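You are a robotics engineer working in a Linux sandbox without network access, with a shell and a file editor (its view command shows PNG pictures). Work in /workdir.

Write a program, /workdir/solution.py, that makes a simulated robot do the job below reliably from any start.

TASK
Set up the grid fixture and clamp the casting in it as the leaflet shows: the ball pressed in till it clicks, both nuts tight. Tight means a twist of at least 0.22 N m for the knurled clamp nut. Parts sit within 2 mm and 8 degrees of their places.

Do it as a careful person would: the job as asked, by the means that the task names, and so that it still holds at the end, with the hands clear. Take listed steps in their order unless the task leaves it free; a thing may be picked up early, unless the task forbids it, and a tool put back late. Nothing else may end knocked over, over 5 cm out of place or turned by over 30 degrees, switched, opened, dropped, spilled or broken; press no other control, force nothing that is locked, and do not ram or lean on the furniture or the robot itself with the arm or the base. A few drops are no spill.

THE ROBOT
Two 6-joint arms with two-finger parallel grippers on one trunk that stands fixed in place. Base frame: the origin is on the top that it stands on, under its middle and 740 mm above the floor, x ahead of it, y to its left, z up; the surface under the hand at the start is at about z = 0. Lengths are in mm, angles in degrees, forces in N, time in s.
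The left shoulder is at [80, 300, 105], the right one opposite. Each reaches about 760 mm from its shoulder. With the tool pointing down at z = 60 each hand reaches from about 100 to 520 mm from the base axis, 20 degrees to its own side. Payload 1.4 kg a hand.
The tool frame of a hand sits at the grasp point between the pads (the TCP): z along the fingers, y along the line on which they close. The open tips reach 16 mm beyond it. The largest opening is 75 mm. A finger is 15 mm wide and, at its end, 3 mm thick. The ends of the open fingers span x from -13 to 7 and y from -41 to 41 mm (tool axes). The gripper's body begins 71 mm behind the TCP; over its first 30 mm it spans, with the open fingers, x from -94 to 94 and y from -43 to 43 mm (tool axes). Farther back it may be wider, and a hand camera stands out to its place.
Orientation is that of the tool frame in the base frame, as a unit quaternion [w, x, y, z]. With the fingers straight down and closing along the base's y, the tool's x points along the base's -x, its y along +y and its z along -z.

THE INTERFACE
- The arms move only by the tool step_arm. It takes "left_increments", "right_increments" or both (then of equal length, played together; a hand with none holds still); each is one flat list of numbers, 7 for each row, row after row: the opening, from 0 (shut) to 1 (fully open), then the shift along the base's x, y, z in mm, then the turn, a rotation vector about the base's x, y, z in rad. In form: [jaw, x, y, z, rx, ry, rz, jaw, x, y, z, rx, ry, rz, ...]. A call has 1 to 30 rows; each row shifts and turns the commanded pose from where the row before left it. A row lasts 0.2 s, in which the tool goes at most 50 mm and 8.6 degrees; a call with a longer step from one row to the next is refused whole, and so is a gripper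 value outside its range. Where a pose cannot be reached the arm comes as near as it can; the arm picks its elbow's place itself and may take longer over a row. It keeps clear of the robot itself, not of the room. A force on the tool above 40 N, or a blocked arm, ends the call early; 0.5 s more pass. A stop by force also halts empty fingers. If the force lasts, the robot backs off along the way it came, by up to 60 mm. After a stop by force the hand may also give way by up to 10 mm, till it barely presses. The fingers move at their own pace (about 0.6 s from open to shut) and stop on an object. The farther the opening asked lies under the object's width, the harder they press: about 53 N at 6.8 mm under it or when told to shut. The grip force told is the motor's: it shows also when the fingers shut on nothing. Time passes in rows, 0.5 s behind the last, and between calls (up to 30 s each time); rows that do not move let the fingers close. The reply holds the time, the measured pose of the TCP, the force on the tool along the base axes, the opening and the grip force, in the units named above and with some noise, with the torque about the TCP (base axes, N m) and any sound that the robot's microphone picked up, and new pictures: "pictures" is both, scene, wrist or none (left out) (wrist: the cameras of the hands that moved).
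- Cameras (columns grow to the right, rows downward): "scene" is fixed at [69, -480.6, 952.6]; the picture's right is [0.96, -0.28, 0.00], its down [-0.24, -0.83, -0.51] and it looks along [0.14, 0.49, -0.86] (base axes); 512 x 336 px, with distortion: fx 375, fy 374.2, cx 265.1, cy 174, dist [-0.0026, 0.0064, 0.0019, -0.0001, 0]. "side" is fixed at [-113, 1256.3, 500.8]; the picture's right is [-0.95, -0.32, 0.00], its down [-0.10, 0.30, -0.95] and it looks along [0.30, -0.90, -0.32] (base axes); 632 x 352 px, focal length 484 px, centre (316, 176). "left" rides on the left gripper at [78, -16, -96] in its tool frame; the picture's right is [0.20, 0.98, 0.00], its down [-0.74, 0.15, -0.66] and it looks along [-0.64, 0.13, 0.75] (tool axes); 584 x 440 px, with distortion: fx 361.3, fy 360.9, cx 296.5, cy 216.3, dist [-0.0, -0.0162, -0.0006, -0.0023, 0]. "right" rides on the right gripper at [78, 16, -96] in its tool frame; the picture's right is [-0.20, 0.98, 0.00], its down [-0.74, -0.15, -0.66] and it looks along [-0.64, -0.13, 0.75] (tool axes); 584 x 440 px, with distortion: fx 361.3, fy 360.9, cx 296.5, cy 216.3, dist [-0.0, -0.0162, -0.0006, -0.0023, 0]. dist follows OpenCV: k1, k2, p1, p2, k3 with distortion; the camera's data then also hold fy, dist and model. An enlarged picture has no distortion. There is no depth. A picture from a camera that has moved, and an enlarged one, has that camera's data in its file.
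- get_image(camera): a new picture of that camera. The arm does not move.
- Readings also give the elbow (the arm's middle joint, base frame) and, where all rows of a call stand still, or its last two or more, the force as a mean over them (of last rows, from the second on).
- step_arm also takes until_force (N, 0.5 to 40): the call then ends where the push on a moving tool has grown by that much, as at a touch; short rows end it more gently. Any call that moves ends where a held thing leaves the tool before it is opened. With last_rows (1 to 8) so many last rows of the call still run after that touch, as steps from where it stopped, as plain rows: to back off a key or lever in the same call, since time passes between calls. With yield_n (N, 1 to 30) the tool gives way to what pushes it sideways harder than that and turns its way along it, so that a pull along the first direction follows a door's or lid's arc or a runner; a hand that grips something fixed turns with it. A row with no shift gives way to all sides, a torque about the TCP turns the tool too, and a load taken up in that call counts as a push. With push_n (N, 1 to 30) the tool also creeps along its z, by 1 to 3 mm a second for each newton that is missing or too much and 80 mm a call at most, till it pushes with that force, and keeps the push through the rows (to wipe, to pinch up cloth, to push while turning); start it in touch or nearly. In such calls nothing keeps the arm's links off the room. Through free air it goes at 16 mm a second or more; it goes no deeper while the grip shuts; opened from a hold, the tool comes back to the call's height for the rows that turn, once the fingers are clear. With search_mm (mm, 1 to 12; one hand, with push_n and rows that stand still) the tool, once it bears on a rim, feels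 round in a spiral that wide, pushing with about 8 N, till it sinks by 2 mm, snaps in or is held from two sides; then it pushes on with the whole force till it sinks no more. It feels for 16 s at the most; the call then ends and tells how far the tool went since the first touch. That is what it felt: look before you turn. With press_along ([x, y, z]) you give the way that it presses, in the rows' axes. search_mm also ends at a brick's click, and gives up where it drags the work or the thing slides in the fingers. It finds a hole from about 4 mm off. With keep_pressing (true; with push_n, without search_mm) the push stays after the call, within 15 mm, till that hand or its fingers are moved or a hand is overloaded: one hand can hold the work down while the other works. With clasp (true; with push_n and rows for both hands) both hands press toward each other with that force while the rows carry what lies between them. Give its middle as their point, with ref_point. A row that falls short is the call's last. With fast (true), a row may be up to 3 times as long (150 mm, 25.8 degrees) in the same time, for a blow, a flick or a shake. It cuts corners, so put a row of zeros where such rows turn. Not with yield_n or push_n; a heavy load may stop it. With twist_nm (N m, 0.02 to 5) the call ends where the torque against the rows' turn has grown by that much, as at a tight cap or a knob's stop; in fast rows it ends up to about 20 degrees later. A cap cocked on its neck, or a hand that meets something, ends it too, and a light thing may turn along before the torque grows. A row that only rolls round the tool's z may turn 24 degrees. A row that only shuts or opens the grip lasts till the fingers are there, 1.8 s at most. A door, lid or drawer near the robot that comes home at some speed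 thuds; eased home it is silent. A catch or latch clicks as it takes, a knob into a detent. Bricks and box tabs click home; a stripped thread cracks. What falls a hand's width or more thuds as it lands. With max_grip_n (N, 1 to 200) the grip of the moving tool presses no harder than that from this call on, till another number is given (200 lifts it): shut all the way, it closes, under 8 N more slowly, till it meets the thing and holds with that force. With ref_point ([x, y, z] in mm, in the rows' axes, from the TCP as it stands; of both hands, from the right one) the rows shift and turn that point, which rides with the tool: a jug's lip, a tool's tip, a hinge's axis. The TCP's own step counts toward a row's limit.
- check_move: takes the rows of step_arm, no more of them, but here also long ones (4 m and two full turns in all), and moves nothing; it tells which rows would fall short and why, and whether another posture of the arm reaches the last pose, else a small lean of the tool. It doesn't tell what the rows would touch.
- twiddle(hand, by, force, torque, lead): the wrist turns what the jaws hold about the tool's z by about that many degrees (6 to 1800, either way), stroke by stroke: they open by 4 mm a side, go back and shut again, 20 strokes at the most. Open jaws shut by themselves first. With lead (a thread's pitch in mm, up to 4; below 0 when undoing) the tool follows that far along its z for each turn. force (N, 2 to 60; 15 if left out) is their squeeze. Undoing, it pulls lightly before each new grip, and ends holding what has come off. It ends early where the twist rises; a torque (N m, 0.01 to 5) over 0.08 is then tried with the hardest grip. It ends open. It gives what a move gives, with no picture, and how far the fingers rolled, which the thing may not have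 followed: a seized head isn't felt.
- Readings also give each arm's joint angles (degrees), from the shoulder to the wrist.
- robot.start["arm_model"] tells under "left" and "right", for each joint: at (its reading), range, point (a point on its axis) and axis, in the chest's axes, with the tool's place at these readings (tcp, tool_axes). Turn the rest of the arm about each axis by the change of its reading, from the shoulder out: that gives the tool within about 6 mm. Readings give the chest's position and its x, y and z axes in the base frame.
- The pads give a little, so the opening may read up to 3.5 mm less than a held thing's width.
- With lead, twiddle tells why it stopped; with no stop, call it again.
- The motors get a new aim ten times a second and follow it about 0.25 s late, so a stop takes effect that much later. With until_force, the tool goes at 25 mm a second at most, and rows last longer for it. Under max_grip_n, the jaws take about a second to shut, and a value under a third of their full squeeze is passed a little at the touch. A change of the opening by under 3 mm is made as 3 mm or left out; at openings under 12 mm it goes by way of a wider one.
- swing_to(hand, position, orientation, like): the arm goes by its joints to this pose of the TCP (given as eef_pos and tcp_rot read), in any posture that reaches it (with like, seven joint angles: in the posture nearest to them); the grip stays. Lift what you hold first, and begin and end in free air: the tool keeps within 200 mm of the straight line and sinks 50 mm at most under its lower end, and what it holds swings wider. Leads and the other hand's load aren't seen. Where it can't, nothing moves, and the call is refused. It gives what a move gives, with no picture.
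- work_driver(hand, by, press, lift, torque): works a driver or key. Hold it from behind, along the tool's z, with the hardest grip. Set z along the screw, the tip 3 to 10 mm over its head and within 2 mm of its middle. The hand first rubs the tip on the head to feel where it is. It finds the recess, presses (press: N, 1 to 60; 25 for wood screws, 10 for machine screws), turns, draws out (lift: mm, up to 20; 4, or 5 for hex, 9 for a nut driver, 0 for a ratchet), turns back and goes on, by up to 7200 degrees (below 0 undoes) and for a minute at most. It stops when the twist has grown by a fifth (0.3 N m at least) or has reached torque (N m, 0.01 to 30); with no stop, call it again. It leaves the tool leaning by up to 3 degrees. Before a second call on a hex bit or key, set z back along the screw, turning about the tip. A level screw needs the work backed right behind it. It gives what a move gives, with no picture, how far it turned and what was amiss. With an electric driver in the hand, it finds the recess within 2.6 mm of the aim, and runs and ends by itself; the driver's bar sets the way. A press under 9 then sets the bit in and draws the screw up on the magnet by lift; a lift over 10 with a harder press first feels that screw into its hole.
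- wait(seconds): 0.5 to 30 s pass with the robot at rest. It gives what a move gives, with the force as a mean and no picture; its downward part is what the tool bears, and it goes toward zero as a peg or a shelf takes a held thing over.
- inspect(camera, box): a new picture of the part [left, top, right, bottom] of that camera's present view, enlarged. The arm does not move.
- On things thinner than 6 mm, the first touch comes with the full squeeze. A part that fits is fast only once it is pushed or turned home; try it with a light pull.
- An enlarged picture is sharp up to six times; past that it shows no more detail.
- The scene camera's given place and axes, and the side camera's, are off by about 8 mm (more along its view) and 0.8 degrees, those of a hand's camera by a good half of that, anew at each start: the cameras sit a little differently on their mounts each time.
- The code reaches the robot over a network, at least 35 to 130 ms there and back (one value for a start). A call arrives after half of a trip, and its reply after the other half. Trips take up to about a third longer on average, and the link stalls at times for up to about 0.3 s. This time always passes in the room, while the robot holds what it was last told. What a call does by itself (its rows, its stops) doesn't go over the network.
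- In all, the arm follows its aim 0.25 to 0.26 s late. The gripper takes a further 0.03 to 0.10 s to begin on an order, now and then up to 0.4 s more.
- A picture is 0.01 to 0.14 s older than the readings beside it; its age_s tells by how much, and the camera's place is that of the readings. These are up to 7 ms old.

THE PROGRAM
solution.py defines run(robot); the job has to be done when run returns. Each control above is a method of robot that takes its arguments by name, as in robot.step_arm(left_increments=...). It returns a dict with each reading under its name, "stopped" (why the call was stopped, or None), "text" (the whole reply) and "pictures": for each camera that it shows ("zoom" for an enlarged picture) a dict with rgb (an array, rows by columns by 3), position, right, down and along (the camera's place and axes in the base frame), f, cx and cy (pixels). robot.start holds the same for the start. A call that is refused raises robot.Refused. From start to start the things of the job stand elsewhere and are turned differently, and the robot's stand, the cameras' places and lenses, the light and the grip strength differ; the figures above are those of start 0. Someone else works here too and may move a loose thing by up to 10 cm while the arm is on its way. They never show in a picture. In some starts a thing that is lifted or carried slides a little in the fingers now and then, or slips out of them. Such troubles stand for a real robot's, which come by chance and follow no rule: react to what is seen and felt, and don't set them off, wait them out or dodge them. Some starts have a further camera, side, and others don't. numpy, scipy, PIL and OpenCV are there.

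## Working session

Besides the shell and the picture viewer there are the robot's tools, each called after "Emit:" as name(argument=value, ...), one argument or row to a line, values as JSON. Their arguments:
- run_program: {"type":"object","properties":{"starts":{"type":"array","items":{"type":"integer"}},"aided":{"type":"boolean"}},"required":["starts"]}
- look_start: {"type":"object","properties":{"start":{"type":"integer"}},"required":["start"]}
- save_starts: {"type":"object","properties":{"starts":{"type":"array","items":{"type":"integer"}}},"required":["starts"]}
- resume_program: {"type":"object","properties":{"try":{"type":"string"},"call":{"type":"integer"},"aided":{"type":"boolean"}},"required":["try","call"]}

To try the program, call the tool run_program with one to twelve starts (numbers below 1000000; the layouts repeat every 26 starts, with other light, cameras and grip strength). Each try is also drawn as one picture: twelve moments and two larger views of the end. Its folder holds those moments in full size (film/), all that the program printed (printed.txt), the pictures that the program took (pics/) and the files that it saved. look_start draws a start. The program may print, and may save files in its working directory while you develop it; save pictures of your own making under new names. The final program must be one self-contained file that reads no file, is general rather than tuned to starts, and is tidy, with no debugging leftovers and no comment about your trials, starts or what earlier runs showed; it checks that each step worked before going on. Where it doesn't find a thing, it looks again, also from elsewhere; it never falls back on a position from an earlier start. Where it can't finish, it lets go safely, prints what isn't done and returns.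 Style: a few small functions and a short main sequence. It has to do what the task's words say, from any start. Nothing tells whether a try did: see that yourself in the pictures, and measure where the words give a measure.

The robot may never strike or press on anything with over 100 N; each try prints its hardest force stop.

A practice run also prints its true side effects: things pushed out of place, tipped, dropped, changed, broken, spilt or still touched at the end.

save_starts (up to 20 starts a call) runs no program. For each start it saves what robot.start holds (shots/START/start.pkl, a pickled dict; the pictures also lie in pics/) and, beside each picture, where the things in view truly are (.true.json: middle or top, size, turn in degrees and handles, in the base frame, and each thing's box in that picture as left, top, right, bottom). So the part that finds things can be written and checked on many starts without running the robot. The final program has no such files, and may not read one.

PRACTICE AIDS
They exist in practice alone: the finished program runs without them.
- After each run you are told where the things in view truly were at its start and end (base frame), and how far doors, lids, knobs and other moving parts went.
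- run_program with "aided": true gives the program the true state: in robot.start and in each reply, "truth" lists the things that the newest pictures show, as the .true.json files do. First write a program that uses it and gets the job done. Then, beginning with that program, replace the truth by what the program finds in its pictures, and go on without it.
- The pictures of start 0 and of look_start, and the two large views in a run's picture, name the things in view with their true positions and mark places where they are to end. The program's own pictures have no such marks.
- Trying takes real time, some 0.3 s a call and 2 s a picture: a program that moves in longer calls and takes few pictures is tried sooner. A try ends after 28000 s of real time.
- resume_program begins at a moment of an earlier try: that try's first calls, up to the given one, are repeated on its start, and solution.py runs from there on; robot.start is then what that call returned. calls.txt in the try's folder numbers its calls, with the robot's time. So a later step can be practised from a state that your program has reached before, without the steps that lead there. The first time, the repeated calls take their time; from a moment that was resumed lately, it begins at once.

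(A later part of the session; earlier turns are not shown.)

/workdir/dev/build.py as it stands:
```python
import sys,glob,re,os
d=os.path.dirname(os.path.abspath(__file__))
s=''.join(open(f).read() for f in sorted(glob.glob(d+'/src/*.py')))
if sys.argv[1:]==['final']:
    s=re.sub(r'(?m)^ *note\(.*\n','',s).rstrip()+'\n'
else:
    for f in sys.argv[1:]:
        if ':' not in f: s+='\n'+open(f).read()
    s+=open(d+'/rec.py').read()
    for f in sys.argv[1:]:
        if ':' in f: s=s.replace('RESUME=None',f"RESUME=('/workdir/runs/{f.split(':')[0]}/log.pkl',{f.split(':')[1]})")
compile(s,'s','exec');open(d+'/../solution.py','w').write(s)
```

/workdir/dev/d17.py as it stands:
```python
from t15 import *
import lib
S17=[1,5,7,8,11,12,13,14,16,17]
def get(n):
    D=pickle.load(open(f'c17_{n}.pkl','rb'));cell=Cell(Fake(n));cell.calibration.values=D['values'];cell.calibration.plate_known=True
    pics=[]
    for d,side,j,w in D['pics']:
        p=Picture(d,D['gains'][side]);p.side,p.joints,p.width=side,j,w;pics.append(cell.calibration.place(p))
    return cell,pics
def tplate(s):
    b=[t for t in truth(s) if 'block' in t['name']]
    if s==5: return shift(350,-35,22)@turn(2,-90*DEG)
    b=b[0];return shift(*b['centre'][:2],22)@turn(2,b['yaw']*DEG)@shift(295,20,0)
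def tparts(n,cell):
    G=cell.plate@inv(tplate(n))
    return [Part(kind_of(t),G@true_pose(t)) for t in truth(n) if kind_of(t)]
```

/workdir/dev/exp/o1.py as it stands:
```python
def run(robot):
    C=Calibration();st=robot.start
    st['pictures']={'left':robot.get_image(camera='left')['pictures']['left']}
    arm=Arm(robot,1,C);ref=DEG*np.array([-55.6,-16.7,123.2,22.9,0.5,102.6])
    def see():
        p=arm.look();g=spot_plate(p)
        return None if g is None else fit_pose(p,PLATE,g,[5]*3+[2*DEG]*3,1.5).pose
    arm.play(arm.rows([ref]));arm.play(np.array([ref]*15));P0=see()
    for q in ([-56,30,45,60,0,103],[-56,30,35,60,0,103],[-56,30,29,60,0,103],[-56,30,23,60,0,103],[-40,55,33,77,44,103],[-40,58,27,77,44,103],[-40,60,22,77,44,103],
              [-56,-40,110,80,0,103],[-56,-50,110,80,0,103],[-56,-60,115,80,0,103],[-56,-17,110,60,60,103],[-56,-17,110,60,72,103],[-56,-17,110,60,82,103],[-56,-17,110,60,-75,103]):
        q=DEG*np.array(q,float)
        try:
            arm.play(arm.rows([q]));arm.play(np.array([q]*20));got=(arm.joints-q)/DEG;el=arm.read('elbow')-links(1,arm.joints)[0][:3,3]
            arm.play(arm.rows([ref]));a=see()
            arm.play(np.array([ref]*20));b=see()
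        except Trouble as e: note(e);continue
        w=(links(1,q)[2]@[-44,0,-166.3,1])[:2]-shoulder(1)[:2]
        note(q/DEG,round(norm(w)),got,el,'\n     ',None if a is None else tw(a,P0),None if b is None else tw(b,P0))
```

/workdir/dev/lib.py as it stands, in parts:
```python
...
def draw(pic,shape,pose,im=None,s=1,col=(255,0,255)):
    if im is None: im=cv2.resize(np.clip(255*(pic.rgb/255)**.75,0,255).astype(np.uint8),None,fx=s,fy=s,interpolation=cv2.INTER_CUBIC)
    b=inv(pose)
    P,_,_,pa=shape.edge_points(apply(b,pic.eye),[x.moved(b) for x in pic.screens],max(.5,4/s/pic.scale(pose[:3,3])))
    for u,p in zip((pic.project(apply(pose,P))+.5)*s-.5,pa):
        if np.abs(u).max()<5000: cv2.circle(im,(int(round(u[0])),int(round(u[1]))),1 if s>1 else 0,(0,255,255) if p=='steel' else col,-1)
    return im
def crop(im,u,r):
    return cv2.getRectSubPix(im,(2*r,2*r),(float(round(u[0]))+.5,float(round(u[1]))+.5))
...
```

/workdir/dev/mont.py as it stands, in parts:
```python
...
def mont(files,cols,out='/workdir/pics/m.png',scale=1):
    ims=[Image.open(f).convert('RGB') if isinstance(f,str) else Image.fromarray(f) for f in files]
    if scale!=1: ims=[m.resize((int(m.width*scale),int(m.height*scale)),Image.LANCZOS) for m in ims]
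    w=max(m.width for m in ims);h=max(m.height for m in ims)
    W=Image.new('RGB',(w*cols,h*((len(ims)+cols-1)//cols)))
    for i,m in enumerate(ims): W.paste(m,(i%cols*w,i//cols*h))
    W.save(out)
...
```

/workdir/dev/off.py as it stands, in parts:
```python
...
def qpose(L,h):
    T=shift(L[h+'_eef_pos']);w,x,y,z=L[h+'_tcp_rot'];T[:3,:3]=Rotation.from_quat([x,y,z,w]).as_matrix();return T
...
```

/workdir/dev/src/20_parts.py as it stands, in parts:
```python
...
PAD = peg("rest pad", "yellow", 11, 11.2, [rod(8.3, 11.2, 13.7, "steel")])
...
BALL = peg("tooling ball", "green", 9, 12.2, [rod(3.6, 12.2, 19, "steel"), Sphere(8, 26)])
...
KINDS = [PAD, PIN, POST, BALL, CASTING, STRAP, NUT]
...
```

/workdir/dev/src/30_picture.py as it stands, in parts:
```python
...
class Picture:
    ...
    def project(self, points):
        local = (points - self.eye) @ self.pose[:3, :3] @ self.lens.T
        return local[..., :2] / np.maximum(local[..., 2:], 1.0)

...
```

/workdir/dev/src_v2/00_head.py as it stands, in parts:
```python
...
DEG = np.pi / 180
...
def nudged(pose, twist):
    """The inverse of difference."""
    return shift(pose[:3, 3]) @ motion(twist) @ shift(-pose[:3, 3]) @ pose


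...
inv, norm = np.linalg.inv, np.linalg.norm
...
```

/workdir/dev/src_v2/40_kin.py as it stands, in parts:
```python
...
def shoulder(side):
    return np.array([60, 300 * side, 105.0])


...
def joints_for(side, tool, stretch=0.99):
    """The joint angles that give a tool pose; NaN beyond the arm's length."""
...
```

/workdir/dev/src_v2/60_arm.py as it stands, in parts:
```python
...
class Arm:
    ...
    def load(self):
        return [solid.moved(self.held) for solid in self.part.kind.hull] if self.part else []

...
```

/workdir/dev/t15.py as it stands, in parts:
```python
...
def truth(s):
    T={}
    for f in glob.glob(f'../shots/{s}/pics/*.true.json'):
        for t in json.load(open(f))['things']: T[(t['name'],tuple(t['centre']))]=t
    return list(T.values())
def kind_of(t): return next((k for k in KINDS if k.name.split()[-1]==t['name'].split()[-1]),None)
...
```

Emit:
resume_program(
  try="017_start17",
  call=38,
)

```text
start 17: the program ran to its end; ended at 98 s after 10 calls; force stops 0; side effects: none; picture: runs/021_start17/film.png
truly, at the start (base frame, mm): yellow rest pad middle [405.0, 152.0, 14.0], turned -11.0 degrees; yellow rest pad middle [157.0, -174.0, 14.0], turned -119.0 degrees; yellow rest pad middle [429.0, -38.0, 14.0], turned -80.0 degrees; blue locating pin middle [213.0, -132.0, 21.0], turned 180.0 degrees; blue locating pin middle [543.0, 15.0, 21.0], turned 9.0 degrees; red heel post middle [504.0, -31.0, 22.0], turned 1.0 degrees; red heel post middle [138.0, -33.0, 22.0], turned 17.0 degrees; bearing cover casting middle [442.0, -525.0, 13.0], turned 106.0 degrees; black strap clamp middle [153.0, -596.0, 6.0], turned -9.0 degrees; black strap clamp middle [431.0, -665.0, 6.0], turned -28.0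 degrees; green tooling ball middle [479.0, 35.0, 9.0], turned -131.0 degrees; knurled clamp nut middle [341.0, -457.0, 10.0], turned 99.0 degrees; knurled clamp nut middle [497.0, -251.0, 10.0], turned 168.0 degrees; locator block middle [330.0, 60.0, 9.0], turned -90.0 degrees; fixture leaflet middle [671.0, -348.0, 133.0], turned -91.0 degrees
truly, at the end (base frame, mm): yellow rest pad middle [405.0, 152.0, 14.0], turned -11.0 degrees; yellow rest pad middle [157.0, -174.0, 14.0], turned -119.0 degrees; yellow rest pad middle [429.0, -38.0, 14.0], turned -80.0 degrees; blue locating pin middle [213.0, -132.0, 21.0], turned 180.0 degrees; blue locating pin middle [543.0, 15.0, 21.0], turned 9.0 degrees; red heel post middle [504.0, -31.0, 22.0], turned 1.0 degrees; bearing cover casting middle [442.0, -525.0, 13.0], turned 106.0 degrees; black strap clamp middle [153.0, -596.0, 6.0], turned -9.0 degrees; black strap clamp middle [431.0, -665.0, 6.0], turned -28.0 degrees; green tooling ball middle [479.0, 35.0, 9.0], turned -131.0 degrees; knurled clamp nut middle [341.0, -457.0, 10.0], turned 99.0 degrees; knurled clamp nut middle [497.0, -251.0, 10.0], turned 168.0 degrees; locator block middle [330.0, 60.0, 9.0], turned -90.0 degrees
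n
    note(q/DEG,round(norm(w)),got,el,'\n     ',None if a is None else tw(a,P0),None if b is None else tw(b,P0))
                                                                                                      ~~^^^^^^
  File "solution.py", line 1165, in tw
    def tw(a,b): return difference(a,b)*[1,1,1,1/DEG,1/DEG,1/DEG]
                        ~~~~~~~~~~^^^^^
  File "solution.py", line 51, in difference
    rotation = Rotation.from_matrix(pose[:3, :3] @ origin[:3, :3].T)
                                                   ~~~~~~^^^^^^^^
TypeError: 'NoneType' object is not subscriptable

calls 10 real 10 cpu 0
```

```bash
cd /workdir; cat runs/021_start17/notes.txt
```

```text
[10 0] Traceback (most recent call last):
  File "solution.py", line 1170, in run
    try: _run(REC)
         ~~~~^^^^^
  File "solution.py", line 1129, in run
    note(q/DEG,round(norm(w)),got,el,'\n     ',None if a is None else tw(a,P0),None if b is None else tw(b,P0))
                                                                                                      ~~^^^^^^
  File "solution.py", line 1165, in tw
    def tw(a,b): return difference(a,b)*[1,1,1,1/DEG,1/DEG,1/DEG]
                        ~~~~~~~~~~^^^^^
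  File "solution.py", line 51, in difference
    rotation = Rotation.from_matrix(pose[:3, :3] @ origin[:3, :3].T)
                                                   ~~~~~~^^^^^^^^
TypeError: 'NoneType' object is not subscriptable
```

```bash
cd /workdir/dev; sed -i "s|    def see():|    import pickle;arm.gains=pickle.load(open('/workdir/dev/c17_17.pkl','rb'))['gains'][1]\n    def see():|; s|ref=DEG\*np.array(\[-55.6,-16.7,123.2,22.9,0.5,102.6\])|ref=DEG*np.array([-70,-7.2,130.8,-2.6,-6.7,-100.8])|; s|,103\]|,-101]|g" exp/o1.py; python3 build.py exp/o1.py
```

```text
(no output)
```

Emit:
resume_program(
  try="017_start17",
  call=34,
)

```text
start 17: the program ran to its end; ended at 287 s after 88 calls; force stops 0; side effects: none; picture: runs/022_start17/film.png
truly, at the start (base frame, mm): yellow rest pad middle [405.0, 152.0, 14.0], turned -11.0 degrees; yellow rest pad middle [157.0, -174.0, 14.0], turned -119.0 degrees; yellow rest pad middle [429.0, -38.0, 14.0], turned -80.0 degrees; blue locating pin middle [213.0, -132.0, 21.0], turned 180.0 degrees; blue locating pin middle [543.0, 15.0, 21.0], turned 9.0 degrees; red heel post middle [504.0, -31.0, 22.0], turned 1.0 degrees; red heel post middle [138.0, -33.0, 22.0], turned 17.0 degrees; bearing cover casting middle [442.0, -525.0, 13.0], turned 106.0 degrees; black strap clamp middle [153.0, -596.0, 6.0], turned -9.0 degrees; black strap clamp middle [431.0, -665.0, 6.0], turned -28.0 degrees; green tooling ball middle [479.0, 35.0, 9.0], turned -131.0 degrees; knurled clamp nut middle [341.0, -457.0, 10.0], turned 99.0 degrees; knurled clamp nut middle [497.0, -251.0, 10.0], turned 168.0 degrees; locator block middle [330.0, 60.0, 9.0], turned -90.0 degrees; fixture leaflet middle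 [671.0, -348.0, 133.0], turned -91.0 degrees
truly, at the end (base frame, mm): yellow rest pad middle [405.0, 152.0, 14.0], turned -11.0 degrees; yellow rest pad middle [157.0, -174.0, 14.0], turned -119.0 degrees; yellow rest pad middle [429.0, -38.0, 14.0], turned -80.0 degrees; blue locating pin middle [213.0, -132.0, 21.0], turned 180.0 degrees; blue locating pin middle [543.0, 15.0, 21.0], turned 9.0 degrees; red heel post middle [504.0, -31.0, 22.0], turned 1.0 degrees; red heel post middle [138.0, -33.0, 22.0], turned 17.0 degrees; bearing cover casting middle [442.0, -525.0, 13.0], turned 106.0 degrees; black strap clamp middle [153.0, -596.0, 6.0], turned -9.0 degrees; black strap clamp middle [431.0, -665.0, 6.0], turned -28.0 degrees; green tooling ball middle [479.0, 35.0, 9.0], turned -131.0 degrees; knurled clamp nut middle [341.0, -457.0, 10.0], turned 99.0 degrees; knurled clamp nut middle [497.0, -251.0, 10.0], turned 168.0 degrees; locator block middle [330.0, 60.0, 9.0], turned -90.0 degrees
calls 88 real 111 cpu 4
```

```bash
cd /workdir; cat runs/022_start17/notes.txt
```

```text
[10 0] [ -56.   30.   45.   60.    0. -101.] 425 [-0.33 -3.49  6.01 -3.55 -1.02  0.95] [-0.43  0.83 -0.03] 
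      [-0.04 -0.48  0.89  0.   -0.05 -0.02] [-0.05  0.06  0.43 -0.03 -0.03  0.02]
[16 0] [ -56.   30.   35.   60.    0. -101.] 409 [-0.26 -4.11  7.15 -3.94 -0.63  0.94] [-0.03 -0.42 -0.51] 
      [ 0.16 -0.14  0.93 -0.12 -0.03  0.02] [ 0.12  0.03  0.2  -0.04 -0.    0.01]
[22 0] [ -56.   30.   29.   60.    0. -101.] 396 [-0.29 -4.76  8.49 -4.71 -0.82  0.81] [0.53 0.37 0.2 ] 
      [ 0.26 -0.03  0.5  -0.1   0.07  0.13] [-0.05  0.06 -0.05 -0.06  0.03  0.04]
[28 0] [ -56.   30.   23.   60.    0. -101.] 380 [-0.26 -5.88 10.92 -5.88 -0.7   1.05] [-0.14 -0.74  0.16] 
      [ 0.04 -0.05  0.7  -0.15 -0.04  0.05] [-0.45 -0.22  0.04 -0.04  0.04 -0.08]
[34 0] [ -40.   55.   33.   77.   44. -101.] 498 [-0.04 -3.86  8.1  -4.77 -0.78  0.64] [ 0.22  0.02 -0.55] 
      [ 0.65  0.06  0.85 -0.1  -0.1   0.06] [ 0.3   0.16  0.09  0.01 -0.07  0.06]
[40 0] [ -40.   58.   27.   77.   44. -101.] 506 [-0.07 -4.75 10.5  -5.48 -0.56  0.86] [-0.27  0.03  1.12] 
      [ 1.69  0.76  0.77 -0.05  0.    0.2 ] [ 0.43  0.29  0.6  -0.04 -0.07  0.04]
[46 0] [ -40.   60.   22.   77.   44. -101.] 509 [-0.01 -6.33 12.4  -6.75 -0.7   0.9 ] [-0.12 -0.51 -0.61] 
      [ 1.01 -0.47  2.08 -0.17 -0.19  0.08] [ 0.38  0.37  0.39 -0.05 -0.04  0.03]
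[52 0] [ -56.  -40.  110.   80.    0. -101.] 97 [-0.34 -1.45  2.12 -0.73 -0.72  0.06] [0.87 0.19 0.11] 
      [-0.35 -0.93  0.4  -0.17  0.05 -0.02] [-0.31 -0.56 -0.14 -0.06  0.08 -0.  ]
[58 0] [ -56.  -50.  110.   80.    0. -101.] 48 [-0.87 -1.28  1.77 -0.64 -1.32 -0.49] [-0.55  0.14 -0.02] 
      [-0.92 -0.68 -0.84  0.    0.15 -0.02] [-0.35 -0.61 -0.17 -0.03 -0.03 -0.03]
[64 0] [ -56.  -60.  115.   80.    0. -101.] 10 [-0.02 -1.16  1.3  -0.25 -0.05  0.99] [-1.92 -1.07 -0.25] 
      [-0.32 -0.55 -0.85  0.01  0.16 -0.  ] [-0.34 -0.46 -0.5  -0.04  0.13  0.02]
[70 0] [ -56.  -17.  110.   60.   60. -101.] 224 [-0.28 -0.63  1.98 -1.02 -1.    0.01] [0.38 0.14 0.4 ] 
      [-0.24 -0.58 -0.08  0.02 -0.04 -0.04] [-0.37 -0.3  -0.45  0.01  0.13  0.05]
[76 0] [ -56.  -17.  110.   60.   72. -101.] 224 [ 0.02 -0.75  2.15 -1.31 -0.7  -0.09] [-0.26 -0.03  0.47] 
      [ 0.39 -0.45 -0.08 -0.09  0.07  0.02] [-0.56 -0.43 -0.61 -0.03  0.18 -0.05]
[82 0] [ -56.  -17.  110.   60.   82. -101.] 224 [-0.26 -2.27  3.55 -4.49 -0.98 -2.97] [ 0.29 -0.93  0.8 ] 
      [-0.68 -0.39 -0.56  0.04  0.15 -0.06] [-0.53 -0.23 -0.51 -0.02  0.19  0.01]
[88 0] [ -56.  -17.  110.   60.  -75. -101.] 224 [-0.19 -0.15  1.98 -0.26  0.6   0.05] [ 0.19 -0.17 -0.06] 
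      [-1.48 -1.14  0.05 -0.09  0.24 -0.12] [-1.19 -1.29  0.57 -0.12  0.14 -0.15]
```

```bash
cd /workdir/dev; cat > t36.py <<'E'
from d17 import *
L=load('017_start16');h='right';cmd=qpose(L[0][2],h)
for j,(nm,k,r) in enumerate(L[:12]):
    rows=np.reshape(k.get(h+'_increments',[]),(-1,7))
    for row in rows:
        cmd=nudged(cmd,row[1:]);q=joints_for(-1,cmd,1)
        if j>=9: print(j,(q/DEG).round(),round(norm((cmd@[-44,0,-166.3,1])[:2]-shoulder(-1)[:2])),cmd[:3,3].round())
    if len(rows): print('  read',r[h+'_joint angles'],r['time_s'])
E
python3 t36.py | awk 'NR%2==0 || /read/'
```

```text
  read [-64.7, -15.2, 0.0, 88.5, 76.3, 90.5, 0.5] 7.1
  read [18.0, -25.4, 0.0, 117.2, 60.9, 70.6, 95.9] 11.1
  read [18.0, -25.4, 0.0, 117.2, 60.9, 70.6, 95.9] 11.9
  read [9.2, -27.0, 0.0, 117.4, 58.6, 67.8, 88.5] 13.4
  read [9.2, -27.0, 0.0, 117.4, 58.6, 67.8, 88.5] 14.2
9 [  9. -33. 116.  60. -23.  88.] 159 [ 280. -157.  248.]
9 [ 10. -43. 112.  62. -24.  88.] 105 [ 242. -158.  302.]
9 [ 11. -53. 109.  65. -25.  88.] 42 [ 192. -163.  346.]
9 [ 16. -54. 110.  66. -19.  78.] 39 [ 183. -165.  325.]
9 [ 22. -55. 111.  67. -14.  67.] 37 [ 175. -170.  306.]
9 [ 27. -55. 112.  69.  -8.  57.] 34 [ 168. -179.  288.]
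9 [ 32. -56. 112.  70.  -2.  46.] 31 [ 163. -190.  271.]
9 [ 38. -57. 113.  72.   4.  36.] 29 [ 160. -203.  258.]
9 [ 43. -58. 114.  73.   9.  25.] 26 [ 160. -217.  247.]
9 [ 49. -58. 115.  74.  15.  15.] 23 [ 162. -232.  240.]
9 [ 54. -59. 116.  76.  21.   4.] 21 [ 167. -247.  236.]
9 [ 59. -60. 117.  77.  26.  -7.] 18 [ 174. -260.  236.]
9 [ 65. -61. 118.  78.  32. -17.] 15 [ 183. -270.  239.]
9 [ 70. -61. 119.  80.  38. -28.] 13 [ 193. -278.  246.]
9 [ 76. -62. 120.  81.  43. -38.] 10 [ 202. -283.  255.]
  read [78.9, -62.5, 0.0, 119.7, 76.5, 137.1, -43.2] 21.1
10 [ 84. -63. 121.  83.  52. -54.] 6 [ 215. -284.  273.]
10 [ 86. -58. 123.  84.  55. -59.] 30 [ 221. -267.  272.]
10 [ 85. -48. 127.  83.  56. -59.] 74 [ 224. -241.  252.]
10 [ 85. -38. 130.  83.  57. -59.] 111 [ 228. -222.  229.]
  read [84.7, -38.8, 0.0, 129.6, 82.2, 148.3, -59.0] 23.4
  read [84.8, -38.8, 0.0, 129.6, 82.7, 148.4, -59.1] 24.2
```

```bash
cd /workdir/dev; cat > t37.py <<'E'
from d17 import *
ims=[]
for n,K in ((12,BALL),(1,BALL),(1,PAD)):
    cell,pics=get(n);R=pickle.load(open(f'det_{n}.pkl','rb'));print([t for t in truth(n) if kind_of(t) is K and t['tilt']!=0])
    for i,r in enumerate(R):
        for k,P,s in r:
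            if KINDS[k] is K and s>.6 and abs(P[2,2])<.5:
                p=pics[i];im=draw(p,K.shape,P,s=4);ims.append(crop(im,p.project(P[:3,3])*4,150));print(n,i,round(s,2),P[:3,3],P[:3,2])
mont(ims,7)
E
python3 t37.py
```

```text
[{'name': 'green tooling ball', 'centre': [330.0, 30.0, 9.0], 'size': [18.0, 18.0, 48.0], 'yaw': 175.0, 'tilt': 90, 'foot_top_z': [-4.0, 21.0]}]
12 2 0.62 [341.6   24.82   8.8 ] [-0.13 -0.99  0.  ]
12 5 0.67 [342.66  24.06   8.92] [-0.27 -0.96 -0.  ]
12 6 0.81 [341.83  25.53   8.61] [-0.13 -0.99 -0.  ]
12 9 0.78 [342.22  25.35   8.28] [-0.13 -0.99 -0.  ]
12 14 0.68 [340.64  27.01   8.81] [-0.13 -0.99  0.  ]
[{'name': 'green tooling ball', 'centre': [331.0, 143.0, 9.0], 'size': [18.0, 18.0, 48.0], 'yaw': -156.0, 'tilt': 90, 'foot_top_z': [0.0, 18.0]}]
1 2 0.77 [330.45 151.32   8.76] [-0.92 -0.4   0.  ]
1 6 0.68 [330.68 150.33   8.63] [-0.92 -0.4   0.  ]
1 7 0.67 [330.92 150.55   8.82] [-0.91 -0.41  0.  ]
1 10 0.74 [330.56 152.81   8.66] [-0.9  -0.43  0.  ]
1 11 0.82 [330.62 151.45   8.91] [-0.92 -0.4   0.  ]
1 17 0.63 [326.92 153.4    8.75] [-0.89 -0.45  0.  ]
[{'name': 'yellow rest pad', 'centre': [447.0, 271.0, 11.0], 'size': [22.0, 22.0, 28.0], 'yaw': -112.0, 'tilt': 90, 'foot_top_z': [-2.0, 24.0], 'box': [224, 142, 264, 185]}]
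1 2 0.66 [433.75 277.12  10.94] [-0.93  0.37 -0.  ]
1 14 0.77 [431.89 278.86  10.97] [-0.93  0.36  0.  ]
```

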